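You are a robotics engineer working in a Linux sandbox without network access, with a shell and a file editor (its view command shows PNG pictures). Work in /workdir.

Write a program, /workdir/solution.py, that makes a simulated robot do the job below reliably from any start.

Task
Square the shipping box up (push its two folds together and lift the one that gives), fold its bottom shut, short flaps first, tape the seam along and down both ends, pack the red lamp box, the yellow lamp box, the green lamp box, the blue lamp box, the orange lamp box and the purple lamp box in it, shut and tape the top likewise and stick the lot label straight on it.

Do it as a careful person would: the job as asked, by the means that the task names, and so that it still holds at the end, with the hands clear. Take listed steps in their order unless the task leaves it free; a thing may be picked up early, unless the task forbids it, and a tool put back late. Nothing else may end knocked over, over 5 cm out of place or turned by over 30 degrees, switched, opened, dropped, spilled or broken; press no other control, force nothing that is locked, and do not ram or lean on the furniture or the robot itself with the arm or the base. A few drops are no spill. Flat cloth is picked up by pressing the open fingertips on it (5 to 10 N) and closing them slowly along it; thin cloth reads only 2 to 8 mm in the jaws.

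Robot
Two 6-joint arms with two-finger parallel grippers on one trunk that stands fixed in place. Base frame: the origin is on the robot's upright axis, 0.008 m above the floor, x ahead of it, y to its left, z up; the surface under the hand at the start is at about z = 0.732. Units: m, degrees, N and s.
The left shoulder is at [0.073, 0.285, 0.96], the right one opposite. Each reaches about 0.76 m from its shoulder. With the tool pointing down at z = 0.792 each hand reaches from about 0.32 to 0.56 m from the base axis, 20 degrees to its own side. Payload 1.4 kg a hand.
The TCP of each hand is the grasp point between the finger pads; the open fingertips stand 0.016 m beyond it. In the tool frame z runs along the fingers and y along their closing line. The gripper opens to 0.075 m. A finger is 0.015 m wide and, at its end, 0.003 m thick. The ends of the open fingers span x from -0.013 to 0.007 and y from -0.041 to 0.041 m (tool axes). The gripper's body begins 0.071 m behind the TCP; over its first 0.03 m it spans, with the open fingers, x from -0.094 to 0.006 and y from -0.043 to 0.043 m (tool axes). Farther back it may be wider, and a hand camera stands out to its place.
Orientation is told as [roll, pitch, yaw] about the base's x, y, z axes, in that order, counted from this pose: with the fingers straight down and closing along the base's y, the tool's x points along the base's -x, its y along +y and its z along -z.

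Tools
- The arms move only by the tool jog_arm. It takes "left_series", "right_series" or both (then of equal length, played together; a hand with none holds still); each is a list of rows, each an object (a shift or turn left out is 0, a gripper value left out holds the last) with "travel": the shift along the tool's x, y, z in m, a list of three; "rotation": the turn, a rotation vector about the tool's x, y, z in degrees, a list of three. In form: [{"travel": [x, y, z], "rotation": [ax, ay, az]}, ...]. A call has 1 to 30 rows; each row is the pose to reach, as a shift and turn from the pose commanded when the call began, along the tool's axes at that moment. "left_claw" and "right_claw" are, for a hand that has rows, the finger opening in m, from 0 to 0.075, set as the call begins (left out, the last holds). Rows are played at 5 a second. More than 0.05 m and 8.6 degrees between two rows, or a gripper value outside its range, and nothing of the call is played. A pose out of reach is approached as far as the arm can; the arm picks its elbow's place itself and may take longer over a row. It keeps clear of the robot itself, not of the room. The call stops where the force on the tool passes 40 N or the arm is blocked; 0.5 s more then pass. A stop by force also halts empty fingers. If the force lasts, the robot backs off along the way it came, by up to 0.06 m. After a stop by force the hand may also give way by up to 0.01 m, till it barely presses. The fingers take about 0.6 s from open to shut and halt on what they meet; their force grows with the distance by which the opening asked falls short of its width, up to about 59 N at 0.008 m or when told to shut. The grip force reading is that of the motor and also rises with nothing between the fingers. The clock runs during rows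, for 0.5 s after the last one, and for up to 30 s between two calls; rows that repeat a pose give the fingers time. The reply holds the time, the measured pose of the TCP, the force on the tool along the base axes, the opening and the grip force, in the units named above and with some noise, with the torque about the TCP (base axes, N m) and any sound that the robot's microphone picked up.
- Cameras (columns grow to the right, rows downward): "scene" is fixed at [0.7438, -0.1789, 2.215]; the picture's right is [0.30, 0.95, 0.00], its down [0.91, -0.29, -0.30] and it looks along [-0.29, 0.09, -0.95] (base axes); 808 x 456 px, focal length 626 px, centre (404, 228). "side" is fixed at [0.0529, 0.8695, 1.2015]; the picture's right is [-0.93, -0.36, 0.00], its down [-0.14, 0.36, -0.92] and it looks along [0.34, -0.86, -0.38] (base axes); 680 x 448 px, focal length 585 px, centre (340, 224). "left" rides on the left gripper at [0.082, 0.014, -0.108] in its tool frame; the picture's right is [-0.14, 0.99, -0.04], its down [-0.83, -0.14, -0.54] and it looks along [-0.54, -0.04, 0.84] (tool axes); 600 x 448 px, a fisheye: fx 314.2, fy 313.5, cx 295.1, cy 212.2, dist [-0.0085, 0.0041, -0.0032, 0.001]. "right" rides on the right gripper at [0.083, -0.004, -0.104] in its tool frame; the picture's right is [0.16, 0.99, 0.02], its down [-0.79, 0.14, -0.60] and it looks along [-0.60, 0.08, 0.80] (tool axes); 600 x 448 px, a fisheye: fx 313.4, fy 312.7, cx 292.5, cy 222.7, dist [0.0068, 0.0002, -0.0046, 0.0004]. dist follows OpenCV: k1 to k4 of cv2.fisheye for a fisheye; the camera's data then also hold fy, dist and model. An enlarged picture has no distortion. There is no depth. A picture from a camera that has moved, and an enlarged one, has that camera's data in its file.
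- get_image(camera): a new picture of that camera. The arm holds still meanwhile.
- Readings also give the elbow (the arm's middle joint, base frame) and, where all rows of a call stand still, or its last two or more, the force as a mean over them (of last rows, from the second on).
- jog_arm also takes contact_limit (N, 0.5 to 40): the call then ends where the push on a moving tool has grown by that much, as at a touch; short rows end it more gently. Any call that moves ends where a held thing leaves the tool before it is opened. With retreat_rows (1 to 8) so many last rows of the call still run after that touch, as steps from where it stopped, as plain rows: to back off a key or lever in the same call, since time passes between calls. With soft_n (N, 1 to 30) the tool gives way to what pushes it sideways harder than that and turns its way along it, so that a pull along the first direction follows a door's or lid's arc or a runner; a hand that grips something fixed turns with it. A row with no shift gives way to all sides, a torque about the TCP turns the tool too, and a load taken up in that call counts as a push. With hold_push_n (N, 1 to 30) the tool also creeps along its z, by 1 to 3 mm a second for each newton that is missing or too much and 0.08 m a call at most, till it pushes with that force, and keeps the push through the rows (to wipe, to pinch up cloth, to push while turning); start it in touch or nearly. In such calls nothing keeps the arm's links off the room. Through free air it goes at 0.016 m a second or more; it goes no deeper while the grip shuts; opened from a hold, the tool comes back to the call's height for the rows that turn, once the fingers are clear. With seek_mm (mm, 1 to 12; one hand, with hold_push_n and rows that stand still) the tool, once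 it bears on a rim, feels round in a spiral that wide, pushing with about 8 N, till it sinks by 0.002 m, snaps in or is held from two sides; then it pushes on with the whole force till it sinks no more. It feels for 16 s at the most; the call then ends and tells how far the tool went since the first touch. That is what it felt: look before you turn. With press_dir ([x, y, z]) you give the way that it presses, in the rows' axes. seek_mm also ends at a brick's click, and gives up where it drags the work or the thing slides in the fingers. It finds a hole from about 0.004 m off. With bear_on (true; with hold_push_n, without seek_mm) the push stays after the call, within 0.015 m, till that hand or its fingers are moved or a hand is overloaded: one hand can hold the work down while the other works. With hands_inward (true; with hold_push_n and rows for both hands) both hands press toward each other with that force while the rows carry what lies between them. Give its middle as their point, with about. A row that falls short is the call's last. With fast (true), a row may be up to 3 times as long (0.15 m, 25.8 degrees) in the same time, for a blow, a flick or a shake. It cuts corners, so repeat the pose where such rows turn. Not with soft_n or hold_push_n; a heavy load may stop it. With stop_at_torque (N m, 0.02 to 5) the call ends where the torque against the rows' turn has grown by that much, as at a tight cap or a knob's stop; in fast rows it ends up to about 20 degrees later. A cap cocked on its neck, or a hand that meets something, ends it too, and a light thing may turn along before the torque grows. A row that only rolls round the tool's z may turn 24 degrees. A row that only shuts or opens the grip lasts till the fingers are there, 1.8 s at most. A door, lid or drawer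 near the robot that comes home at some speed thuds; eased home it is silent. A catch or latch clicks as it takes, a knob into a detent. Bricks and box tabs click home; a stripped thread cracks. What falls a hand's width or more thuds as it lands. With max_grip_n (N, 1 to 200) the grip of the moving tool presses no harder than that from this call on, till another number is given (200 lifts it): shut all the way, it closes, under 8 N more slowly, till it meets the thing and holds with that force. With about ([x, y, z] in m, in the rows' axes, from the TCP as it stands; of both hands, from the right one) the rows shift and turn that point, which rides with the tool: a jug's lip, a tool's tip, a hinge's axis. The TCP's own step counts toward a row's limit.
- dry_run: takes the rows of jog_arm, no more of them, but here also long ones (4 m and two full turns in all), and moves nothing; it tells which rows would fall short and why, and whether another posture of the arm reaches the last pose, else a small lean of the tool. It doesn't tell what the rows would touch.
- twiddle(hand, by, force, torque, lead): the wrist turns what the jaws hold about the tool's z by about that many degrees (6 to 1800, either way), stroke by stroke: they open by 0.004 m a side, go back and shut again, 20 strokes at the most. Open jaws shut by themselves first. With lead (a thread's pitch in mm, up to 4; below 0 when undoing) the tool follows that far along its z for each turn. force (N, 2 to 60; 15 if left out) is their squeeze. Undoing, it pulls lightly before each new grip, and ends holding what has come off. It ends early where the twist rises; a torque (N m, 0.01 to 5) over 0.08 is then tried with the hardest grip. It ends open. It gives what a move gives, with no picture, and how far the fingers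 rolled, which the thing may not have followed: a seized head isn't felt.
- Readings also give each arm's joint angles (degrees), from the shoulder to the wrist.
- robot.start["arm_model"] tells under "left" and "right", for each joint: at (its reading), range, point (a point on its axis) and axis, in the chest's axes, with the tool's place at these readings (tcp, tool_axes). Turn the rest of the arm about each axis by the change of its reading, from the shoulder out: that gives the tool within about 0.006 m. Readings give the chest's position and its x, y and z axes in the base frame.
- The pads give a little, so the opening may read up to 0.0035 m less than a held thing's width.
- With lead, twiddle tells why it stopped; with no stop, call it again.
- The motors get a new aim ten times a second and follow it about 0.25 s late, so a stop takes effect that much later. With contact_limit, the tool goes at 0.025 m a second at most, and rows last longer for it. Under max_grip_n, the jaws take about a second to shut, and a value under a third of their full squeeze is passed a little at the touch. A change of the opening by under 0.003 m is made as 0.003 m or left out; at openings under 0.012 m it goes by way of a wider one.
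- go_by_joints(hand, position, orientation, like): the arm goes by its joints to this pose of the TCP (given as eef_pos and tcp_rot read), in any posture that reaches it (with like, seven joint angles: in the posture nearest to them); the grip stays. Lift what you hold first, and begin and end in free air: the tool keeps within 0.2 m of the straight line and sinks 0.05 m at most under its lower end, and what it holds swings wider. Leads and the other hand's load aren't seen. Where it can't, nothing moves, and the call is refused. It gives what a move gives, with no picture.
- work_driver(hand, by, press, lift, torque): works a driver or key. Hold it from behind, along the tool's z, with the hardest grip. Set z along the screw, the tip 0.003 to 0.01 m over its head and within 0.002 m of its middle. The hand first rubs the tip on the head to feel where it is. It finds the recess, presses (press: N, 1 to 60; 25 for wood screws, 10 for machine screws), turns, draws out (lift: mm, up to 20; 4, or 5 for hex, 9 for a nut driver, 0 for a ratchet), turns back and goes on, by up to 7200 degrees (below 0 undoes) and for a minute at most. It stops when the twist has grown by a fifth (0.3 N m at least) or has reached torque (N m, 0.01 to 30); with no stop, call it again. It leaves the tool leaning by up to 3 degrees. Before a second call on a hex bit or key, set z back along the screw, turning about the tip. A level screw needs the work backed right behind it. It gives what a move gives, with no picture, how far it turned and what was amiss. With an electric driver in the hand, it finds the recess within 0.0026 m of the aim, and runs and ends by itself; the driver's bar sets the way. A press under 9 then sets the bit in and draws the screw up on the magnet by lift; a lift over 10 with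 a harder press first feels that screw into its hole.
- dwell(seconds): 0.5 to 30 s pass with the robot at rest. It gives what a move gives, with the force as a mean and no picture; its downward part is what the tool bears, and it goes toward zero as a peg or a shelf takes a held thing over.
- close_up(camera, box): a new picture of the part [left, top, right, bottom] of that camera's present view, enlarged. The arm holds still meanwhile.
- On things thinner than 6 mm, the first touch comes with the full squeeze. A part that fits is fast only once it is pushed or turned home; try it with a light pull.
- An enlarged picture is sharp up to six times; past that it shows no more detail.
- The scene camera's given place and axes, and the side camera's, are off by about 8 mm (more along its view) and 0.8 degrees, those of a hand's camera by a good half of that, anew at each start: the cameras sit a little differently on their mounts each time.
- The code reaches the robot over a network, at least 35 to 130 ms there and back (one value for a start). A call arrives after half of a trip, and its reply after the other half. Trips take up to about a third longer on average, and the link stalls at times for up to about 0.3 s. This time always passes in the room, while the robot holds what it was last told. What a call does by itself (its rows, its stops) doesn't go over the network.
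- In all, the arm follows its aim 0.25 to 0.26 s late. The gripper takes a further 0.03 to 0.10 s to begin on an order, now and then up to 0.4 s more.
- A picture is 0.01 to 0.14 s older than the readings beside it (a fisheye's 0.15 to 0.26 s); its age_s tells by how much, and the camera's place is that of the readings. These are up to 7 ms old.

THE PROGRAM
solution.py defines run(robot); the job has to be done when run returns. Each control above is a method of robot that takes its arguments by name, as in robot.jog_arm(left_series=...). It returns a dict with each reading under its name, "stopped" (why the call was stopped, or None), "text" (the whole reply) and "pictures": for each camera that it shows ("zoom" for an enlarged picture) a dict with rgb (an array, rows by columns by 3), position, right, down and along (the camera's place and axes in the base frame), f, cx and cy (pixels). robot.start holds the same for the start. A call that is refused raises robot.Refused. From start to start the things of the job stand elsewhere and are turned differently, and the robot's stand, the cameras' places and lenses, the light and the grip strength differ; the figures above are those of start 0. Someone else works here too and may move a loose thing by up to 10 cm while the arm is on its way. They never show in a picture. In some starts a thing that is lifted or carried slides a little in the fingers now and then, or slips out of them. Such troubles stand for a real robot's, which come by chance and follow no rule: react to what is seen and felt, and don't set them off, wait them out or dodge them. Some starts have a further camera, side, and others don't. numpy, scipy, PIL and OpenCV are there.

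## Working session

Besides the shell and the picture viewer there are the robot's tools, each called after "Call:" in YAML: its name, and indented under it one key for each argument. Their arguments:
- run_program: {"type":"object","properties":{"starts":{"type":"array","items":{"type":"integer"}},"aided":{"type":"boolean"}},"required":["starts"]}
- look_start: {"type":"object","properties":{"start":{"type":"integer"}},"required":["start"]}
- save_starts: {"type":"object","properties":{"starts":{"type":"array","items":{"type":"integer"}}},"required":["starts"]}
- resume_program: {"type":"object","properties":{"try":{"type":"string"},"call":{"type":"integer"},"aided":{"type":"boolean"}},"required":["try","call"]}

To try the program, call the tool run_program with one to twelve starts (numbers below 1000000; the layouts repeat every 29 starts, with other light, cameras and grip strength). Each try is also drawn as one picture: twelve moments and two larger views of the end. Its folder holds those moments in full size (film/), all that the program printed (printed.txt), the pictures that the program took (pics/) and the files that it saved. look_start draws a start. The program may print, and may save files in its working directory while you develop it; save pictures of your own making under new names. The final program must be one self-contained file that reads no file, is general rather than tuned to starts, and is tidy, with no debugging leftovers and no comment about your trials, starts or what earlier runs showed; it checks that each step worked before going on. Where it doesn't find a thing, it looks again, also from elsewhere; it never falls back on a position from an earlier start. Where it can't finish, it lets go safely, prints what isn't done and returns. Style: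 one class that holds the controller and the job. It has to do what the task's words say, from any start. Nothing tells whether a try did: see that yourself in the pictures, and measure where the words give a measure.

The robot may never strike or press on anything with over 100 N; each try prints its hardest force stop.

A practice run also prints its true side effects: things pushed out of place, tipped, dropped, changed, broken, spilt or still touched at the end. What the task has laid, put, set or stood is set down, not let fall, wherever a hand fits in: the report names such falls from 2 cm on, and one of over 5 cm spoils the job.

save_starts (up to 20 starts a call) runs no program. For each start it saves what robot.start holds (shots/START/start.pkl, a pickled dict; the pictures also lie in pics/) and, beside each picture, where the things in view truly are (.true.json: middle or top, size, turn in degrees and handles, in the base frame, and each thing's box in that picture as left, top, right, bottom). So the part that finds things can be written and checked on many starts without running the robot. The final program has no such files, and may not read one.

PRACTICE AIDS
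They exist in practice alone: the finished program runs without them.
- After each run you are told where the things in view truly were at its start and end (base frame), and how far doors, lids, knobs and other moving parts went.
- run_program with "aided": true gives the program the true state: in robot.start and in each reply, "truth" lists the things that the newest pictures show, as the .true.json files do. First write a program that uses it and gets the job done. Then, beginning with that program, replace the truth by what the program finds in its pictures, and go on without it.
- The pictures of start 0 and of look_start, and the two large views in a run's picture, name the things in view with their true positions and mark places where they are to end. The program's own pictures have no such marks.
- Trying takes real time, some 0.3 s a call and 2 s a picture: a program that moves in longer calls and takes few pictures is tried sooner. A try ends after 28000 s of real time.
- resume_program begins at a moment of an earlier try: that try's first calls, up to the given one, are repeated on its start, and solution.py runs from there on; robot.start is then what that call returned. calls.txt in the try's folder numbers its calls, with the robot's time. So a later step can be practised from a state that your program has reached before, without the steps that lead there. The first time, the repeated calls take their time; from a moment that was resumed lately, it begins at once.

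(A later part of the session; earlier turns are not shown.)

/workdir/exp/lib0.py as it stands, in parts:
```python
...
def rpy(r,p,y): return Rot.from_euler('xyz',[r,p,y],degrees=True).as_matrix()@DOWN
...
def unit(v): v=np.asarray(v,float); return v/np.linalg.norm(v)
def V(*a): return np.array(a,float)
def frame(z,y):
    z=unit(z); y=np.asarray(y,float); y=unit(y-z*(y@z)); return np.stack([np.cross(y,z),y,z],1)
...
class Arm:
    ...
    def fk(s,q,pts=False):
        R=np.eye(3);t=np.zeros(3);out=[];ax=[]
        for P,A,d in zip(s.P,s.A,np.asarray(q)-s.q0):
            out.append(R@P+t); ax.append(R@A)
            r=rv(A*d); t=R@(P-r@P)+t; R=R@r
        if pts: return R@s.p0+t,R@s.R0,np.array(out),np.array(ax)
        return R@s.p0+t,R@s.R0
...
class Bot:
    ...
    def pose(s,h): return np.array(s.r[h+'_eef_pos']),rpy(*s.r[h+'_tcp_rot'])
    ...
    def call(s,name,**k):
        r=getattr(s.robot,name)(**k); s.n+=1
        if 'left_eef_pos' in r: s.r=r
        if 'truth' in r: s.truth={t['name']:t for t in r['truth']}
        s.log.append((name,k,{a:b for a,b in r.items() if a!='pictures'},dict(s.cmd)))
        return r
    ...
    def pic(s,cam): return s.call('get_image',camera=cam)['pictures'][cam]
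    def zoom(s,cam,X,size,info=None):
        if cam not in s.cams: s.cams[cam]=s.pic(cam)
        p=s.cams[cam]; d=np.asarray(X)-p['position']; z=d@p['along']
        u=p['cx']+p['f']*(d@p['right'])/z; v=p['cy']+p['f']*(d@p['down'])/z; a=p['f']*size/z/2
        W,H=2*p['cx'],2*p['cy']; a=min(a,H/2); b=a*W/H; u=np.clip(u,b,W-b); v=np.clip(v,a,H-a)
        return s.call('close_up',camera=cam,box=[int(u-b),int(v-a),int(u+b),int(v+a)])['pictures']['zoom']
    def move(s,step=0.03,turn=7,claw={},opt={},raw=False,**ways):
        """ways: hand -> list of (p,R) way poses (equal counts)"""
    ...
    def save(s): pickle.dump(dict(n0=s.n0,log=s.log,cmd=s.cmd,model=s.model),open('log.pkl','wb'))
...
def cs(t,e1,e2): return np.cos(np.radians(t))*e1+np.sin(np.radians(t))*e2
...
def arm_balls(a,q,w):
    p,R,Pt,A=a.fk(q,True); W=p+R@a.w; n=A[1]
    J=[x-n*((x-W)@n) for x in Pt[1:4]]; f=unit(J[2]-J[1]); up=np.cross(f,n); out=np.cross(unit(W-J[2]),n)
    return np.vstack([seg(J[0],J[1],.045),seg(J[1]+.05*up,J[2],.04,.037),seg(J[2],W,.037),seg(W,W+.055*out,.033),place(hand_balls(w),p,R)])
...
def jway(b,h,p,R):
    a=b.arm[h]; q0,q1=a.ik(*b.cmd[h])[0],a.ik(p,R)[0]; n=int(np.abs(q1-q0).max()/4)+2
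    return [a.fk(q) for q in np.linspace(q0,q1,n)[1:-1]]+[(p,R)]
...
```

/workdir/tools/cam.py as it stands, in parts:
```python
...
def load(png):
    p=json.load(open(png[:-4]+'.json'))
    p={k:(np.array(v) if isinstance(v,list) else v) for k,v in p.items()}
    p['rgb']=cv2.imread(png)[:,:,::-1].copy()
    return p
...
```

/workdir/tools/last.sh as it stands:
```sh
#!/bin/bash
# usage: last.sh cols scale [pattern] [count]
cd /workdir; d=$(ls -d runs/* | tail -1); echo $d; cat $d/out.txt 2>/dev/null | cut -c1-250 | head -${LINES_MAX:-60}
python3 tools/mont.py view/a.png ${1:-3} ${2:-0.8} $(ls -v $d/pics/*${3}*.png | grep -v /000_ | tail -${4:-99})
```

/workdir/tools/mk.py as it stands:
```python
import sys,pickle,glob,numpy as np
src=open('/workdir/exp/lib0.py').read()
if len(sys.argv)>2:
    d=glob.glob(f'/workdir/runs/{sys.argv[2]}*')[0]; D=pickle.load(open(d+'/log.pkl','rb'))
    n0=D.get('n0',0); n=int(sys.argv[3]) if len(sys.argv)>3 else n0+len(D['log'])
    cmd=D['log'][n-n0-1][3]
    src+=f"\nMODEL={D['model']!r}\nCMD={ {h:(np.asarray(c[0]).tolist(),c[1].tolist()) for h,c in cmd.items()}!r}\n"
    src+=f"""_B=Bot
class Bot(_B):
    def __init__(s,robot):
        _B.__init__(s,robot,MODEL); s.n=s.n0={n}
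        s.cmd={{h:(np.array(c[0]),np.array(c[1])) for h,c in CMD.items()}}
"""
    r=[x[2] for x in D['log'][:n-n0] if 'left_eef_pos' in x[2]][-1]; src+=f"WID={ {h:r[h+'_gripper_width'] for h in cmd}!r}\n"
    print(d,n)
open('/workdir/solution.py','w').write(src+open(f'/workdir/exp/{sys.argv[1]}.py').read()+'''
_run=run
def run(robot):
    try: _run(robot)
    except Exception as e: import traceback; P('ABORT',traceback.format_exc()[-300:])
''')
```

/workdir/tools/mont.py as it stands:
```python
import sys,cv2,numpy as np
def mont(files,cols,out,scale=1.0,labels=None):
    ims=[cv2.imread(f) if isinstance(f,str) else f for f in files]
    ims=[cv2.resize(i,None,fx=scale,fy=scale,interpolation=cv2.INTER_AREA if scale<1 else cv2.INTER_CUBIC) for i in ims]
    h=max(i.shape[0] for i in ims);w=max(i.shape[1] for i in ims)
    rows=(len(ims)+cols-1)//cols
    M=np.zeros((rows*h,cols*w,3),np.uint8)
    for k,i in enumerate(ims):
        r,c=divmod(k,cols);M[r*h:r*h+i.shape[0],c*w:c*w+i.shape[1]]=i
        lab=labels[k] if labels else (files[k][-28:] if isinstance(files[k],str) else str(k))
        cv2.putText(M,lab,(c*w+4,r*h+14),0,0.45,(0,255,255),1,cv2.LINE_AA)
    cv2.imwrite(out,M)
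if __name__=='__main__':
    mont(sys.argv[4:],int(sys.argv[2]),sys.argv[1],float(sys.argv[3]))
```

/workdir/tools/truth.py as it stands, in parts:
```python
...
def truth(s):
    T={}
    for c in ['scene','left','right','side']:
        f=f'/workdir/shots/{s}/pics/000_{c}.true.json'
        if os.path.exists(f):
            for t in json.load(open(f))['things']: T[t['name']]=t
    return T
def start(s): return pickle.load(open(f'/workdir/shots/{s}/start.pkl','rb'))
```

Call:
resume_program:
  try: "069_start3"
  call: 206
  aided: true

```text
start 3: the program ran to its end; ended at 505 s after 64 calls; force stops 0; side effects: none; picture: runs/070_start3/film.png
truly, at the start (base frame, m): shipping box middle [0.472, 0.069, 0.735], turned -88.0 degrees; red lamp box middle [0.316, -0.224, 0.777], turned 42.0 degrees; shipping box inside top [0.423, 0.068, 0.811], turned -88.0 degrees; yellow lamp box middle [0.383, -0.257, 0.777], turned -160.0 degrees; green lamp box middle [0.384, -0.418, 0.777], turned -133.0 degrees; blue lamp box middle [0.371, -0.509, 0.777], turned 38.0 degrees; orange lamp box middle [0.493, -0.281, 0.777], turned 177.0 degrees; purple lamp box middle [0.378, -0.332, 0.777], turned -2.0 degrees; lot label middle [0.499, 0.501, 0.808], turned -67.0 degrees; shipping box front bottom flap middle [0.379, 0.066, 0.735], turned to 0.0 degrees (shut 90.0, open 0.0); shipping box back bottom flap middle [0.383, -0.083, 0.744], turned to 0.0 degrees (shut 90.0, open 0.0); shipping box left bottom flap middle [0.382, 0.102, 0.741], turned to 0.0 degrees (shut 90.0, open 0.0); shipping box back wall middle [0.477, -0.081, 0.744], turned to 178.0 degrees (shut 90.0, open 0.0); shipping box left wall middle [0.471, 0.104, 0.741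], turned to 2.0 degrees (shut 90.0, open 0.0); shipping box back top flap middle [0.57, -0.078, 0.744], turned to 0.0 degrees (shut 90.0, open 0.0); shipping box left top flap middle [0.561, 0.107, 0.741], turned to 0.0 degrees (shut 90.0, open 0.0)
truly, at the end (base frame, m): shipping box middle [0.49, 0.074, 0.79], turned -52.0 degrees; red lamp box middle [0.422, 0.095, 0.784], turned 41.0 degrees; shipping box inside top [0.43, 0.027, 0.741], turned -52.0 degrees; yellow lamp box middle [0.446, -0.223, 0.777], turned -162.0 degrees; green lamp box middle [0.508, -0.007, 0.784], turned -50.0 degrees; blue lamp box middle [0.373, 0.054, 0.784], turned 40.0 degrees; orange lamp box middle [0.419, 0.012, 0.78], turned -142.0 degrees; purple lamp box middle [0.461, -0.043, 0.784], turned 39.0 degrees; lot label middle [0.499, 0.501, 0.808], turned -67.0 degrees; blue tape gun middle [0.438, 0.418, 0.762], turned -48.0 degrees; shipping box back top flap middle [0.372, -0.025, 0.884], turned to -1.4 degrees (shut 90.0, open 0.0); shipping box right top flap middle [0.5, -0.063, 0.88], turned to 0.0 degrees (shut 90.0, open 0.0); packing tape roll middle [0.521, -0.506, 0.756], turned 19.0 degrees; shipping box back wall middle [0.373, -0.025, 0.79], turned to 92.4 degrees (shut 90.0, open 0.0); label feeder middle [0.535, 0.516, 0.77], turned -67.0 degrees; shipping box left top flap middle [0.363, 0.113, 0.88], turned to 0.2 degrees (shut 90.0, open 0.0)
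truly, parts that move: shipping box front bottom flap turns from 90 (shut) to 0 (open) degrees: 0 at the start, 0 to 90.3 on the way, 90.2 at the end; shipping box back bottom flap turns from 90 (shut) to 0 (open) degrees: 0 at the start, 0 to 90.2 on the way, 90.2 at the end; shipping box left bottom flap turns from 90 (shut) to 0 (open) degrees: 0 at the start, 0 to 90 on the way, 89.9 at the end; shipping box back wall turns from 90 (shut) to 0 (open) degrees: 178 at the start, 92.4 to 178 on the way, 92.4 at the end; shipping box left wall turns from 90 (shut) to 0 (open) degrees: 2 at the start, 2 to 87.6 on the way, 87.6 at the end; shipping box back top flap turns from 90 (shut) to 0 (open) degrees: 0 at the start, -1.4 to 0 on the way, -1.4 at the end; shipping box left top flap turns from 90 (shut) to 0 (open) degrees: 0 at the start, 0 to 0.2 on the way, 0.2 at the end; shipping box right wall turns from 90 (shut) to 0 (open) degrees: 87.6 at the start, 87.6 to 87.6 on the way, 87.6 at the end
```

```bash
cd /workdir && tools/last.sh 3 0.7 '' 9
```

```text
runs/070_start3
!! push out of reach right [ 9. 63. 24. 78. 48. 19.] -28.755712634542128
211 [0.423 0.025 0.848] -56.0 []
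red 0.0445 12.8
[217] set r p [0.4135 0.0991 0.8283] err mm [-0.1 -1.6  2.1] deg [-0.3 -0.1 -0. ] F [-3.5, -3.6, -0.2] w 0.0445 
None
yellow 0.0 7.5
[226] set r p [0.4508 0.0421 0.8255] err mm [-0.9 -2.2 -0.7] deg [-0.4 -0.1 -0.2] F [-2.6, -3.0, 0.1] w 0.0 
None
230 [0.429 0.028 0.848] -55.0 [('red', [-0.058, 0.034, -0.064], 1, 0)]
green 0.0459 7.1
[236] set r p [ 0.4958 -0.009   0.8261] err mm [-0.5 -1.1 -0.1] deg [ 0.   0.  -0.1] F [1.0, 1.0, 2.5] w 0.0447 
None
239 [0.433 0.029 0.848] -53.0 [('red', [-0.058, 0.034, -0.064], 0, 0), ('gre', [0.076, 0.041, -0.064], 2, 0)]
blue 0.0456 8.4
!! out of reach right 24 34 [13. 39. 41. 89. 85. 66.] -1.1
[246] set r p [0.3779 0.0721 0.8249] err mm [ 0.2 -0.4  0.9] deg [-0.2 -0.1 -0. ] F [0.5, 0.7, 1.4] w 0.0456 
None
orange 0.0452 12.5
[255] set r p [0.4185 0.0173 0.8247] err mm [-0.1 -0.9  0.7] deg [ 0.1 -0.  -0.1] F [0.3, 0.6, 0.1] w 0.0452 
None
259 [0.431 0.028 0.848] -52.0 [('red', [-0.058, 0.035, -0.064], 3, 0), ('gre', [0.076, 0.04, -0.064], 2, 0), ('blu', [-0.056, -0.028, -0.064], 2, 0), ('ora', [0.006, -0.019, -0.068], 0, 0)]
purple 0.0452 11.6
[265] set r p [ 0.4597 -0.0379  0.825 ] err mm [ 1.  -1.2  1. ] deg [ 0.3 -0.2 -0.1] F [0.5, 0.7, 0.5] w 0.0452 
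None
268 [0.43  0.027 0.848] -52.0 [('red', [-0.059, 0.036, -0.064], 3, 0), ('gre', [0.075, 0.041, -0.064], 2, 0), ('blu', [-0.056, -0.028, -0.064], 2, 0), ('ora', [0.005, -0.018, -0.068], 0, 0), ('pur', [0.074, -0.019, -0.064], 1, 0)]
270 [0.43  0.027 0.848] -52.0 [('red', [-0.059, 0.036, -0.064], 3, 0), ('gre', [0.075, 0.041, -0.064], 2, 0), ('blu', [-0.056, -0.028, -0.064], 2, 0), ('ora', [0.005, -0.018, -0.068], 0, 0), ('pur', [0.074, -0.019, -0.064], 1, 0)]
```

View /workdir/view/a.png

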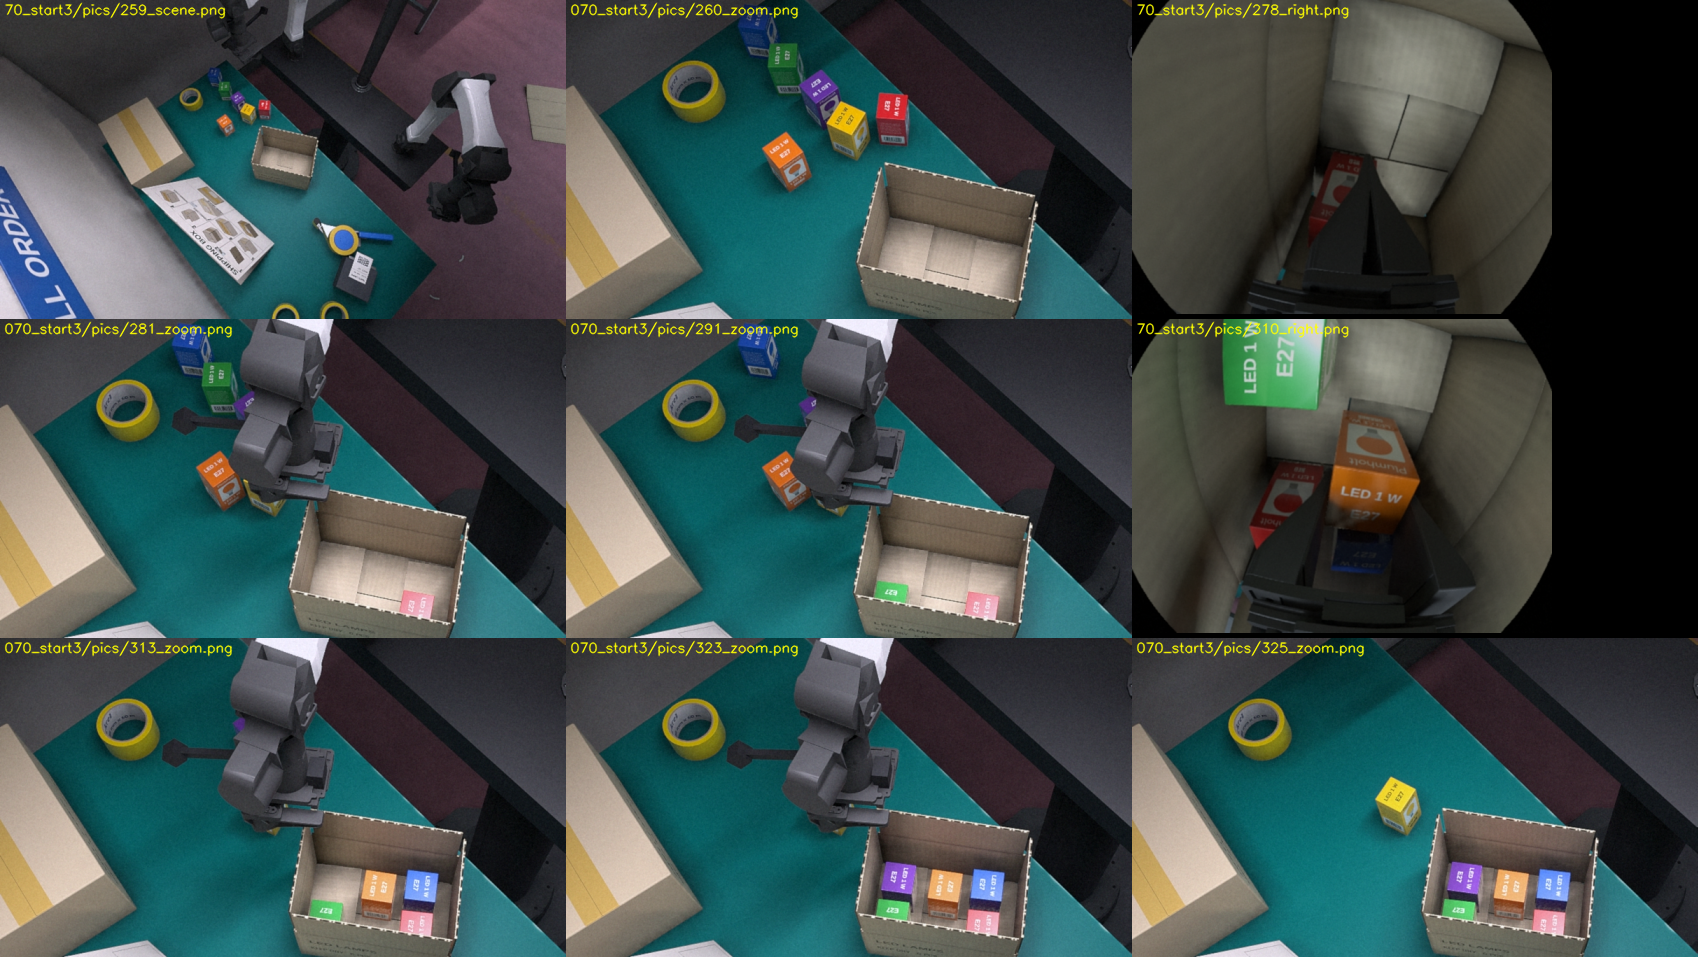

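```bash
cd /workdir; cat > exp/e48.py <<'E'
def run(robot):
    b=Bot(robot); T=0.733; L=V(0.499,0.501,0.808)
    b.zoom('side',L,0.12); b.zoom('scene',L,0.18); b.zoom('scene',V(0.72,0.05,0.82),0.25); b.zoom('side',V(0.7,0.0,0.85),0.3)
    d=cs(23,X,Y); R=frame(cs(35,d,-Z),np.cross(Z,d))
    b.move(left=jway(b,'left',L-0.09*d+0.0*Z,R),claw={'left':0.075}); b.pic('left'); b.save()
E
python3 tools/mk.py e48 070 && python3 tools/dry.py 3
```

```text
/workdir/runs/070_start3 270
5 arms 510 lamps 184 margin 9 8 box 999 999 [-27.  18. 144. -35.  88.  -2.] [-12.  -7. 107.  80.  90. -12.]
6 arms 523 lamps 184 margin 27 8 box 999 999 [-26.  20. 148. -42.  88.  -2.] [-12.  -7. 107.  80.  90. -12.]
```

Call:
resume_program:
  try: "070_start3"
  call: 270
  aided: true

```text
start 3: the program ran to its end; ended at 513 s after 9 calls; force stops 0; side effects: none; picture: runs/071_start3/film.png
truly, at the start (base frame, m): shipping box middle [0.472, 0.069, 0.735], turned -88.0 degrees; red lamp box middle [0.316, -0.224, 0.777], turned 42.0 degrees; shipping box inside top [0.423, 0.068, 0.811], turned -88.0 degrees; yellow lamp box middle [0.383, -0.257, 0.777], turned -160.0 degrees; green lamp box middle [0.384, -0.418, 0.777], turned -133.0 degrees; blue lamp box middle [0.371, -0.509, 0.777], turned 38.0 degrees; orange lamp box middle [0.493, -0.281, 0.777], turned 177.0 degrees; purple lamp box middle [0.378, -0.332, 0.777], turned -2.0 degrees; lot label middle [0.499, 0.501, 0.808], turned -67.0 degrees; shipping box front bottom flap middle [0.379, 0.066, 0.735], turned to 0.0 degrees (shut 90.0, open 0.0); shipping box back bottom flap middle [0.383, -0.083, 0.744], turned to 0.0 degrees (shut 90.0, open 0.0); shipping box left bottom flap middle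 [0.382, 0.102, 0.741], turned to 0.0 degrees (shut 90.0, open 0.0); shipping box back wall middle [0.477, -0.081, 0.744], turned to 178.0 degrees (shut 90.0, open 0.0); shipping box left wall middle [0.471, 0.104, 0.741], turned to 2.0 degrees (shut 90.0, open 0.0); shipping box back top flap middle [0.57, -0.078, 0.744], turned to 0.0 degrees (shut 90.0, open 0.0); shipping box left top flap middle [0.561, 0.107, 0.741], turned to 0.0 degrees (shut 90.0, open 0.0)
truly, at the end (base frame, m): shipping box middle [0.492, 0.073, 0.79], turned -52.0 degrees; red lamp box middle [0.424, 0.094, 0.784], turned 42.0 degrees; shipping box inside top [0.432, 0.026, 0.741], turned -52.0 degrees; yellow lamp box middle [0.446, -0.223, 0.777], turned -162.0 degrees; green lamp box middle [0.506, -0.008, 0.784], turned -50.0 degrees; blue lamp box middle [0.374, 0.056, 0.784], turned 40.0 degrees; orange lamp box middle [0.42, 0.012, 0.78], turned -142.0 degrees; purple lamp box middle [0.461, -0.043, 0.784], turned 39.0 degrees; lot label middle [0.499, 0.501, 0.808], turned -67.0 degrees; blue tape gun middle [0.438, 0.418, 0.762], turned -48.0 degrees; label feeder middle [0.535, 0.516, 0.77], turned -67.0 degrees; packing tape roll middle [0.681, 0.553, 0.756], turned -91.0 degrees; shipping box back top flap middle [0.374, -0.027, 0.884], turned to -1.2 degrees (shut 90.0, open 0.0); shipping box left wall middle [0.364, 0.111, 0.79], turned to 87.6 degrees (shut 90.0, open 0.0); shipping box left top flap middle [0.364, 0.111, 0.88], turned to 0.2 degrees (shut 90.0, open 0.0); packing tape roll middle [0.521, -0.506, 0.756], turned 19.0 degrees
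truly, parts that move: shipping box front bottom flap turns from 90 (shut) to 0 (open) degrees: 0 at the start, 0 to 90.2 on the way, 90.2 at the end; shipping box back bottom flap turns from 90 (shut) to 0 (open) degrees: 0 at the start, 0 to 90.2 on the way, 90.2 at the end; shipping box left bottom flap turns from 90 (shut) to 0 (open) degrees: 0 at the start, 0 to 89.9 on the way, 89.9 at the end; shipping box back wall turns from 90 (shut) to 0 (open) degrees: 178 at the start, 92.4 to 178 on the way, 92.4 at the end; shipping box left wall turns from 90 (shut) to 0 (open) degrees: 2 at the start, 2 to 87.6 on the way, 87.6 at the end; shipping box back top flap turns from 90 (shut) to 0 (open) degrees: 0 at the start, -1.2 to 0 on the way, -1.2 at the end; shipping box left top flap turns from 90 (shut) to 0 (open) degrees: 0 at the start, 0 to 0.2 on the way, 0.2 at the end; shipping box right top flap turns from 90 (shut) to 0 (open) degrees: 0 at the start, 0 to 0 on the way, 0 at the end
```

```bash
cd /workdir && tools/last.sh 3 0.85 '' 7
```

```text
runs/071_start3
```

View /workdir/view/a.png

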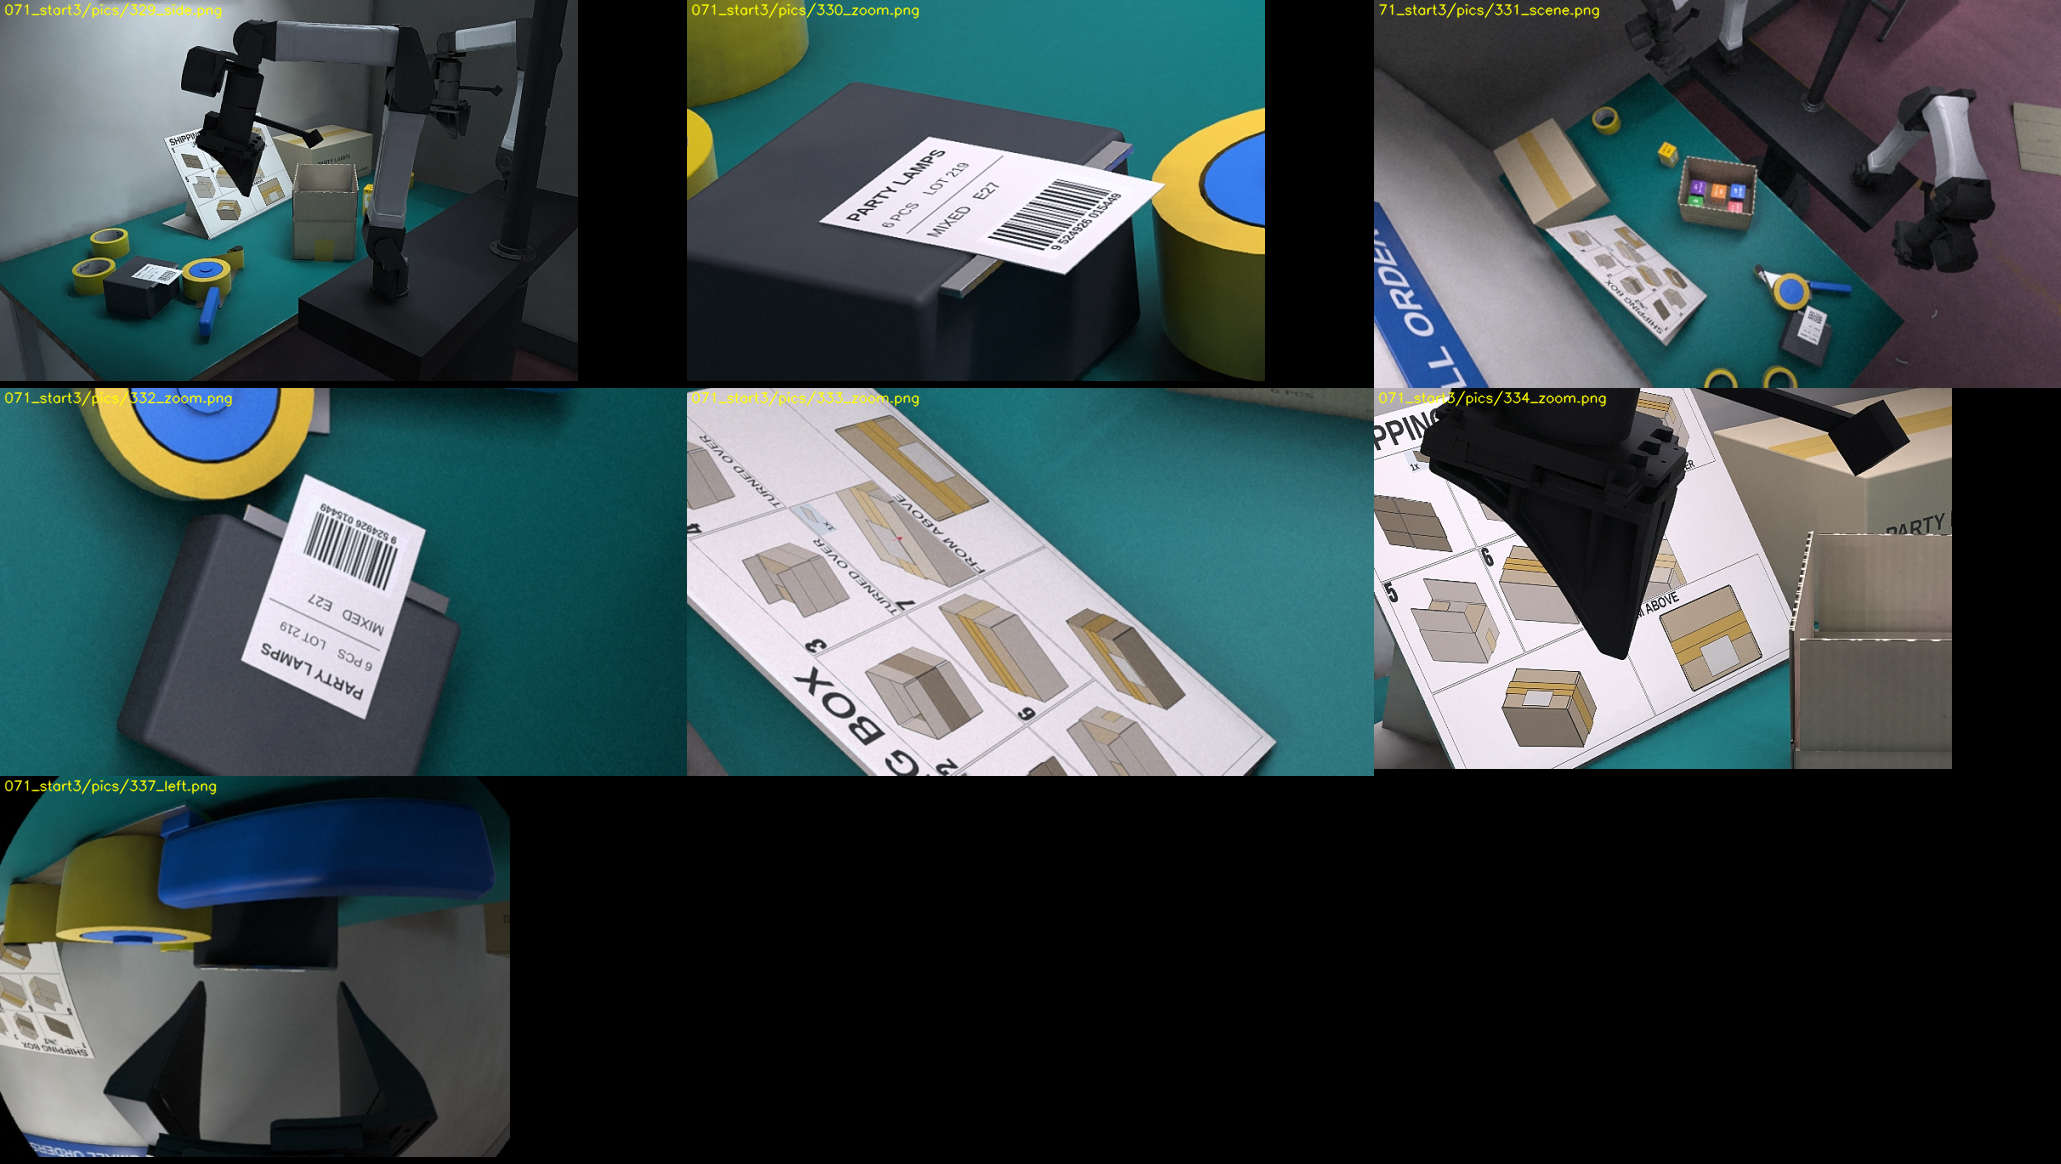

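```bash
cd /workdir; cat > exp/e49.py <<'E'
def run(robot):
    b=Bot(robot); rng=np.random.default_rng(1); a=b.arm['right']; obs=[]
    b.move(left=jway(b,'left',V(0.25,0.45,1.05),rpy(0,-10,30)))
    b.pic('scene'); c=np.mean([v['centre'] for k,v in b.truth.items() if 'lamp' in k],0)
    while len(obs)<36:
        q=rng.uniform([-45,-20,40,-50,40,-110],[50,70,150,85,140,110]); p,R=a.fk(q)
        cam=p+R@V(.083,0,-.104); d=R@V(-.6,0,.8); B=arm_balls(a,q,0.075)
        if (B[len(B)//20:,2]-B[len(B)//20:,3]).min()<0.86 or p[0]>0.56 or p[0]<0.25 or abs(p[1]+.25)>.3 or unit(c-cam)@d<0.88 or np.linalg.norm(c-cam)>0.38: continue
        b.move(right=jway(b,'right',V(.3,-.3,1.08),rpy(0,-30,0))); b.move(right=jway(b,'right',p,R)); b.call('dwell',seconds=0.5)
        r=b.call('get_image',camera='right'); pic={k:v for k,v in r['pictures']['right'].items() if k!='rgb'}
        obs.append(dict(pic=pic,truth=r['truth'],pose=b.pose('right'),q=b.q('right'),cmd=(p,R)))
    pickle.dump((b.model,obs),open('obs.pkl','wb'))
E
python3 tools/mk.py e49 && python3 tools/dry.py 3 | awk '{print $3,$5,$8}' | sort -n -k2 | head -3; python3 - <<'E'
import sys; sys.path[:0]=['/workdir/tools','/workdir/exp']
from lib0 import *; import truth as T
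for s in range(0,40):
    S=T.start(s); p=S['pictures']['scene']; print(s,p['position'],p['along'],p['right'],p['rgb'].shape[:2],round(p['f']),'side' in S['pictures'],S['pictures']['left']['rgb'].shape[:2],S['pictures']['left'].get('model'))
E
```

```text
458 46 18
459 57 18
507 62 19
0 [ 0.7438 -0.1789  2.215 ] [-0.286   0.0912 -0.9539] [0.3038 0.9527 0.    ] (456, 808) 626 True (448, 600) fisheye
1 [ 0.347  -0.3421  1.9062] [ 0.098   0.2195 -0.9707] [ 0.9131 -0.4078  0.    ] (456, 808) 435 True (448, 600) fisheye
2 [0.5657 0.0934 1.9293] [-0.0826 -0.079  -0.9934] [-0.6914  0.7225  0.    ] (456, 808) 418 True (448, 600) fisheye
3 [0.694  0.2964 1.8581] [-0.2393 -0.251  -0.9379] [-0.7238  0.69    0.    ] (456, 808) 397 True (448, 600) fisheye
4 [0.2345 0.1757 1.9071] [ 0.2363 -0.1904 -0.9528] [-0.6273 -0.7788  0.    ] (456, 808) 517 True (448, 600) fisheye
5 [ 0.1921 -0.1998  1.8917] [ 0.2983  0.0771 -0.9513] [ 0.2502 -0.9682  0.    ] (456, 808) 626 True (448, 600) fisheye
6 [0.6857 0.137  1.8476] [-0.1496 -0.1749 -0.9731] [-0.76    0.6499  0.    ] (456, 808) 465 True (448, 600) fisheye
7 [0.2244 0.1678 1.8905] [ 0.196  -0.1744 -0.965 ] [-0.6648 -0.7471  0.    ] (456, 808) 494 True (448, 600) fisheye
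8 [0.5266 0.137  1.926 ] [-0.0697 -0.1329 -0.9887] [-0.8856  0.4645  0.    ] (456, 808) 391 True (448, 600) fisheye
9 [ 0.902  -0.0129  2.243 ] [-0.3046  0.0343 -0.9519] [0.1118 0.9937 0.    ] (456, 808) 626 True (448, 600) fisheye
10 [0.5028 0.0938 1.9214] [-0.1589 -0.09   -0.9832] [-0.4929  0.8701  0.    ] (456, 808) 535 True (448, 600) fisheye
11 [0.283  0.2656 1.8813] [ 0.1302 -0.1756 -0.9758] [-0.8033 -0.5956  0.    ] (456, 808) 445 True (448, 600) fisheye
12 [ 0.086  -0.354   2.1705] [ 0.2507  0.2042 -0.9463] [ 0.6315 -0.7754  0.    ] (456, 808) 626 True (448, 600) fisheye
13 [0.225  0.2159 1.9164] [ 0.1847 -0.1756 -0.967 ] [-0.6889 -0.7248  0.    ] (456, 808) 573 True (448, 600) fisheye
14 [ 0.207  -0.1423  1.8826] [ 0.2763  0.0533 -0.9596] [ 0.1895 -0.9819  0.    ] (456, 808) 626 True (448, 600) fisheye
15 [ 0.2928 -0.286   1.8716] [ 0.1862  0.108  -0.9765] [ 0.5017 -0.8651  0.    ] (456, 808) 389 True (448, 600) fisheye
16 [0.1483 0.2889 1.9107] [ 0.189  -0.2023 -0.9609] [-0.7307 -0.6826  0.    ] (456, 808) 438 True (448, 600) fisheye
17 [ 0.2812 -0.043   1.8931] [ 0.1749  0.0188 -0.9844] [ 0.1068 -0.9943  0.    ] (456, 808) 561 True (448, 600) fisheye
18 [0.2296 0.2046 1.9146] [ 0.1877 -0.1497 -0.9708] [-0.6235 -0.7818  0.    ] (456, 808) 593 True (448, 600) fisheye
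19 [0.2138 0.2212 1.8561] [ 0.1915 -0.2217 -0.9561] [-0.7567 -0.6537  0.    ] (456, 808) 444 True (448, 600) fisheye
20 [0.0249 0.364  2.1881] [ 0.2217 -0.2209 -0.9498] [-0.7058 -0.7084  0.    ] (456, 808) 626 True (448, 600) fisheye
21 [0.6075 0.0549 2.2374] [-0.0683  0.0153 -0.9975] [0.2185 0.9758 0.    ] (456, 808) 626 True (448, 600) fisheye
22 [0.7097 0.1012 2.2571] [-0.1751  0.0001 -0.9845] [0.0005 1.     0.    ] (456, 808) 626 True (448, 600) fisheye
23 [ 0.1387 -0.325   2.2174] [ 0.2456  0.2387 -0.9395] [ 0.697 -0.717  0.   ] (456, 808) 626 True (448, 600) fisheye
24 [0.7364 0.0225 2.2411] [-0.2642  0.0137 -0.9644] [0.0517 0.9987 0.    ] (456, 808) 626 True (448, 600) fisheye
25 [ 0.5273 -0.0345  1.9053] [-0.1273  0.0957 -0.9872] [0.6009 0.7993 0.    ] (456, 808) 423 True (448, 600) fisheye
26 [0.1408 0.2042 1.885 ] [ 0.2722 -0.123  -0.9543] [-0.4119 -0.9112  0.    ] (456, 808) 626 True (448, 600) fisheye
27 [ 0.5785 -0.0134  1.8965] [-0.1916  0.0362 -0.9808] [0.1858 0.9826 0.    ] (456, 808) 626 True (448, 600) fisheye
28 [ 0.5933 -0.1332  1.9233] [-0.1913  0.0143 -0.9814] [0.0747 0.9972 0.    ] (456, 808) 582 True (448, 600) fisheye
29 [ 0.7556 -0.0564  1.8448] [-0.3975  0.0119 -0.9175] [0.0299 0.9996 0.    ] (456, 808) 571 True (448, 600) fisheye
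30 [ 0.2755 -0.2322  1.926 ] [ 0.1521  0.1309 -0.9797] [ 0.6523 -0.7579  0.    ] (456, 808) 452 True (448, 600) fisheye
31 [0.6886 0.2124 1.8655] [-0.1902 -0.1736 -0.9663] [-0.6741  0.7387  0.    ] (456, 808) 416 True (448, 600) fisheye
32 [ 0.6702 -0.1548  1.8971] [-0.2142  0.0703 -0.9743] [0.3118 0.9501 0.    ] (456, 808) 588 True (448, 600) fisheye
33 [0.1882 0.0374 1.9099] [ 0.3012 -0.1003 -0.9483] [-0.3161 -0.9487  0.    ] (456, 808) 612 True (448, 600) fisheye
34 [-0.0265 -0.297   2.1767] [ 0.3099  0.1137 -0.944 ] [ 0.3444 -0.9388  0.    ] (456, 808) 626 True (448, 600) fisheye
35 [ 0.0577 -0.3607  2.1469] [ 0.3135  0.1975 -0.9288] [ 0.5331 -0.8461  0.    ] (456, 808) 626 True (448, 600) fisheye
36 [0.168  0.2282 1.8601] [ 0.25   -0.225  -0.9418] [-0.669  -0.7432  0.    ] (456, 808) 491 True (448, 600) fisheye
37 [ 0.6676 -0.2367  1.8733] [-0.297   0.1684 -0.9399] [0.4933 0.8698 0.    ] (456, 808) 542 True (448, 600) fisheye
38 [0.7285 0.2709 1.9108] [-0.2085 -0.2106 -0.9551] [-0.7107  0.7035  0.    ] (456, 808) 423 True (448, 600) fisheye
39 [0.7506 0.0069 1.8554] [-0.3967  0.004  -0.9179] [0.0101 0.9999 0.    ] (456, 808) 626 True (448, 600) fisheye
```

Call:
run_program:
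  starts: [3,12,24]
  aided: true

```text
start 3: the program ran to its end; ended at 343 s after 148 calls; force stops 0; side effects: none; picture: runs/072_start3/film.png
truly, at the start (base frame, m): shipping box middle [0.472, 0.069, 0.735], turned -88.0 degrees; red lamp box middle [0.316, -0.224, 0.777], turned 42.0 degrees; shipping box inside top [0.423, 0.068, 0.811], turned -88.0 degrees; yellow lamp box middle [0.383, -0.257, 0.777], turned -160.0 degrees; green lamp box middle [0.384, -0.418, 0.777], turned -133.0 degrees; blue lamp box middle [0.371, -0.509, 0.777], turned 38.0 degrees; orange lamp box middle [0.493, -0.281, 0.777], turned 177.0 degrees; purple lamp box middle [0.378, -0.332, 0.777], turned -2.0 degrees; lot label middle [0.499, 0.501, 0.808], turned -67.0 degrees; shipping box front bottom flap middle [0.379, 0.066, 0.735], turned to 0.0 degrees (shut 90.0, open 0.0); shipping box back bottom flap middle [0.383, -0.083, 0.744], turned to 0.0 degrees (shut 90.0, open 0.0); shipping box left bottom flap middle [0.382, 0.102, 0.741], turned to 0.0 degrees (shut 90.0, open 0.0); shipping box back wall middle [0.477, -0.081, 0.744], turned to 178.0 degrees (shut 90.0, open 0.0); shipping box left wall middle [0.471, 0.104, 0.741], turned to 2.0 degrees (shut 90.0, open 0.0); shipping box back top flap middle [0.57, -0.078, 0.744], turned to 0.0 degrees (shut 90.0, open 0.0); shipping box left top flap middle [0.561, 0.107, 0.741], turned to 0.0 degrees (shut 90.0, open 0.0)
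truly, at the end (base frame, m): shipping box middle [0.472, 0.069, 0.735], turned -88.0 degrees; red lamp box middle [0.316, -0.224, 0.777], turned 42.0 degrees; shipping box inside top [0.423, 0.068, 0.811], turned -88.0 degrees; yellow lamp box middle [0.383, -0.257, 0.777], turned -160.0 degrees; green lamp box middle [0.384, -0.418, 0.777], turned -133.0 degrees; blue lamp box middle [0.371, -0.509, 0.777], turned 38.0 degrees; orange lamp box middle [0.493, -0.281, 0.777], turned 177.0 degrees; purple lamp box middle [0.378, -0.332, 0.777], turned -2.0 degrees; lot label middle [0.499, 0.501, 0.808], turned -67.0 degrees; shipping box right bottom flap middle [0.388, -0.118, 0.737], turned to -0.0 degrees (shut 90.0, open 0.0); shipping box back bottom flap middle [0.383, -0.083, 0.744], turned to 0.0 degrees (shut 90.0, open 0.0); packing tape roll middle [0.521, -0.506, 0.756], turned 19.0 degrees; shipping box back wall middle [0.477, -0.081, 0.744], turned to 178.0 degrees (shut 90.0, open 0.0); blue tape gun middle [0.446, 0.343, 0.762], turned 5.0 degrees; label feeder middle [0.535, 0.516, 0.77], turned -67.0 degrees; shipping box back top flap middle [0.57, -0.078, 0.744], turned to 0.0 degrees (shut 90.0, open 0.0)
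truly, parts that move: shipping box front bottom flap turns from 90 (shut) to 0 (open) degrees: 0 at the start, 0 to 0 on the way, 0 at the end; shipping box back bottom flap turns from 90 (shut) to 0 (open) degrees: 0 at the start, 0 to 0 on the way, 0 at the end; shipping box left bottom flap turns from 90 (shut) to 0 (open) degrees: 0 at the start, 0 to 0 on the way, 0 at the end; shipping box back wall turns from 90 (shut) to 0 (open) degrees: 178 at the start, 178 to 178 on the way, 178 at the end; shipping box left wall turns from 90 (shut) to 0 (open) degrees: 2 at the start, 2 to 2 on the way, 2 at the end; shipping box back top flap turns from 90 (shut) to 0 (open) degrees: 0 at the start, 0 to 0 on the way, 0 at the end; shipping box left top flap turns from 90 (shut) to 0 (open) degrees: 0 at the start, 0 to 0 on the way, 0 at the end; shipping box right wall turns from 90 (shut) to 0 (open) degrees: 2 at the start, 2 to 2 on the way, 2 at the end

start 12: the program ran to its end; ended at 347 s after 148 calls; force stops 0; side effects: none; picture: runs/072_start12/film.png
truly, at the start (base frame, m): shipping box middle [0.465, 0.079, 0.735], turned -85.0 degrees; red lamp box middle [0.315, -0.213, 0.776], turned 60.0 degrees; shipping box inside top [0.416, 0.074, 0.812], turned -85.0 degrees; yellow lamp box middle [0.327, -0.452, 0.776], turned -15.0 degrees; green lamp box middle [0.514, -0.405, 0.776], turned 123.0 degrees; blue lamp box middle [0.414, -0.378, 0.776], turned -27.0 degrees; orange lamp box middle [0.525, -0.317, 0.776], turned -42.0 degrees; purple lamp box middle [0.426, -0.268, 0.776], turned -40.0 degrees; lot label middle [0.468, 0.44, 0.809], turned -95.0 degrees; shipping box left bottom flap middle [0.373, 0.106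, 0.742], turned to 0.0 degrees (shut 90.0, open 0.0); shipping box front bottom flap middle [0.372, 0.07, 0.735], turned to 0.0 degrees (shut 90.0, open 0.0); shipping box back bottom flap middle [0.385, -0.079, 0.744], turned to 0.0 degrees (shut 90.0, open 0.0); shipping box left wall middle [0.462, 0.114, 0.742], turned to 2.0 degrees (shut 90.0, open 0.0); shipping box right bottom flap middle [0.393, -0.113, 0.738], turned to -0.0 degrees (shut 90.0, open 0.0); shipping box back wall middle [0.479, -0.07, 0.744], turned to 178.0 degrees (shut 90.0, open 0.0); packing tape roll middle [0.503, -0.576, 0.757], turned -43.0 degrees
truly, at the end (base frame, m): shipping box middle [0.465, 0.079, 0.735], turned -85.0 degrees; red lamp box middle [0.315, -0.213, 0.776], turned 60.0 degrees; shipping box inside top [0.416, 0.074, 0.812], turned -85.0 degrees; yellow lamp box middle [0.327, -0.452, 0.776], turned -15.0 degrees; green lamp box middle [0.514, -0.405, 0.776], turned 123.0 degrees; blue lamp box middle [0.414, -0.378, 0.776], turned -27.0 degrees; orange lamp box middle [0.525, -0.317, 0.776], turned -42.0 degrees; purple lamp box middle [0.426, -0.268, 0.776], turned -40.0 degrees; lot label middle [0.468, 0.44, 0.809], turned -95.0 degrees; shipping box back bottom flap middle [0.385, -0.079, 0.744], turned to 0.0 degrees (shut 90.0, open 0.0); packing tape roll middle [0.503, -0.576, 0.757], turned -43.0 degrees; shipping box right wall middle [0.482, -0.106, 0.738], turned to 2.0 degrees (shut 90.0, open 0.0); shipping box back wall middle [0.479, -0.07, 0.744], turned to 178.0 degrees (shut 90.0, open 0.0); label feeder middle [0.506, 0.437, 0.771], turned -95.0 degrees; shipping box back top flap middle [0.572, -0.062, 0.744], turned to 0.0 degrees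 (shut 90.0, open 0.0); blue tape gun middle [0.509, 0.266, 0.763], turned 34.0 degrees
truly, parts that move: shipping box left bottom flap turns from 90 (shut) to 0 (open) degrees: 0 at the start, 0 to 0 on the way, 0 at the end; shipping box front bottom flap turns from 90 (shut) to 0 (open) degrees: 0 at the start, 0 to 0 on the way, 0 at the end; shipping box back bottom flap turns from 90 (shut) to 0 (open) degrees: 0 at the start, 0 to 0 on the way, 0 at the end; shipping box left wall turns from 90 (shut) to 0 (open) degrees: 2 at the start, 2 to 2 on the way, 2 at the end; shipping box right bottom flap turns from 90 (shut) to 0 (open) degrees: -0 at the start, -0 to -0 on the way, -0 at the end; shipping box back wall turns from 90 (shut) to 0 (open) degrees: 178 at the start, 178 to 178 on the way, 178 at the end; shipping box back top flap turns from 90 (shut) to 0 (open) degrees: 0 at the start, 0 to 0 on the way, 0 at the end; shipping box right wall turns from 90 (shut) to 0 (open) degrees: 2 at the start, 2 to 2 on the way, 2 at the end

start 24: the program ran to its end; ended at 358 s after 148 calls; force stops 0; side effects: none; picture: runs/072_start24/film.png
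truly, at the start (base frame, m): red lamp box middle [0.529, -0.314, 0.791], turned 161.0 degrees; shipping box inside top [0.366, 0.076, 0.826], turned -56.0 degrees; yellow lamp box middle [0.328, -0.182, 0.791], turned -52.0 degrees; green lamp box middle [0.443, -0.212, 0.791], turned -85.0 degrees; blue lamp box middle [0.44, -0.333, 0.791], turned -79.0 degrees; orange lamp box middle [0.356, -0.468, 0.791], turned 104.0 degrees; purple lamp box middle [0.333, -0.292, 0.791], turned -156.0 degrees; lot label middle [0.44, 0.53, 0.822], turned -79.0 degrees; shipping box left bottom flap middle [0.313, 0.083, 0.756], turned to 0.0 degrees (shut 90.0, open 0.0); shipping box front bottom flap middle [0.329, 0.051, 0.749], turned to 0.0 degrees (shut 90.0, open 0.0); shipping box left wall middle [0.388, 0.133, 0.756], turned to 2.0 degrees (shut 90.0, open 0.0); shipping box back bottom flap middle [0.413, -0.073, 0.758], turned to 0.0 degrees (shut 90.0, open 0.0); shipping box right bottom flap middle [0.436, -0.1, 0.752], turned to -0.0 degrees (shut 90.0, open 0.0); shipping box back wall middle [0.491, -0.021, 0.758], turned to 178.0 degrees (shut 90.0, open 0.0); shipping box left top flap middle [0.462, 0.183, 0.756], turned to 0.0 degrees (shut 90.0, open 0.0); shipping box front top flap middle [0.485, 0.156, 0.749], turned to 0.0 degrees (shut 90.0, open 0.0)
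truly, at the end (base frame, m): red lamp box middle [0.529, -0.314, 0.791], turned 161.0 degrees; shipping box inside top [0.366, 0.076, 0.826], turned -56.0 degrees; yellow lamp box middle [0.328, -0.182, 0.791], turned -52.0 degrees; green lamp box middle [0.443, -0.212, 0.791], turned -85.0 degrees; blue lamp box middle [0.44, -0.333, 0.791], turned -79.0 degrees; orange lamp box middle [0.356, -0.468, 0.791], turned 104.0 degrees; purple lamp box middle [0.333, -0.292, 0.791], turned -156.0 degrees; lot label middle [0.44, 0.53, 0.822], turned -79.0 degrees; shipping box back bottom flap middle [0.413, -0.073, 0.758], turned to 0.0 degrees (shut 90.0, open 0.0); shipping box right bottom flap middle [0.436, -0.1, 0.752], turned to -0.0 degrees (shut 90.0, open 0.0); shipping box back wall middle [0.491, -0.021, 0.758], turned to 178.0 degrees (shut 90.0, open 0.0); shipping box front bottom flap middle [0.329, 0.051, 0.749], turned to 0.0 degrees (shut 90.0, open 0.0); shipping box left bottom flap middle [0.313, 0.083, 0.756], turned to 0.0 degrees (shut 90.0, open 0.0); blue tape gun middle [0.428, 0.375, 0.776], turned 1.0 degrees; label feeder middle [0.477, 0.538, 0.785], turned -79.0 degrees; shipping box back top flap middle [0.569, 0.031, 0.758], turned to 0.0 degrees (shut 90.0, open 0.0)
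truly, parts that move: shipping box left bottom flap turns from 90 (shut) to 0 (open) degrees: 0 at the start, 0 to 0 on the way, 0 at the end; shipping box front bottom flap turns from 90 (shut) to 0 (open) degrees: 0 at the start, 0 to 0 on the way, 0 at the end; shipping box left wall turns from 90 (shut) to 0 (open) degrees: 2 at the start, 2 to 2 on the way, 2 at the end; shipping box back bottom flap turns from 90 (shut) to 0 (open) degrees: 0 at the start, 0 to 0 on the way, 0 at the end; shipping box right bottom flap turns from 90 (shut) to 0 (open) degrees: -0 at the start, -0 to -0 on the way, -0 at the end; shipping box back wall turns from 90 (shut) to 0 (open) degrees: 178 at the start, 178 to 178 on the way, 178 at the end; shipping box left top flap turns from 90 (shut) to 0 (open) degrees: 0 at the start, 0 to 0 on the way, 0 at the end; shipping box front top flap turns from 90 (shut) to 0 (open) degrees: 0 at the start, 0 to 0 on the way, 0 at the end
```

```bash
cd /workdir && cat > /tmp/cal.py <<'E'
import sys; sys.path[:0]=['/workdir/tools','/workdir/exp']
from lib0 import *; import itertools
C8=np.array(list(itertools.product((-.5,.5),repeat=3)))
for s in(3,12,24):
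    model,obs=pickle.load(open(f'/workdir/runs/072_start{s}/obs.pkl','rb')); a=Arm(model['right'])
    if s==3: print([t for t in obs[0]['truth'] if 'lamp' in t['name']][0])
    key=[k for k in obs[0]['truth'][0] if 'box' in k or 'px' in k]; print(key)
E
python3 /tmp/cal.py; ls runs/072_start3/pics | head -12; python3 - <<'E'
import json
print(json.load(open('/workdir/shots/3/pics/000_right.true.json'))['things'][0])
E
```

```text
{'name': 'red lamp box', 'centre': [0.316, -0.224, 0.777], 'size': [0.046, 0.046, 0.088], 'yaw': 42.0, 'tilt': 0, 'foot_top_z': [0.733, 0.821]}
[]
[]
[]
000_left.json
000_left.png
000_right.json
000_right.png
000_scene.json
000_scene.png
000_side.json
000_side.png
002_scene.json
002_scene.png
007_right.json
007_right.png
{'name': 'shipping box', 'centre': [0.472, 0.069, 0.735], 'size': [0.22, 0.111, 0.004], 'yaw': -88.0, 'tilt': 0, 'foot_top_z': [0.733, 0.736]}
```

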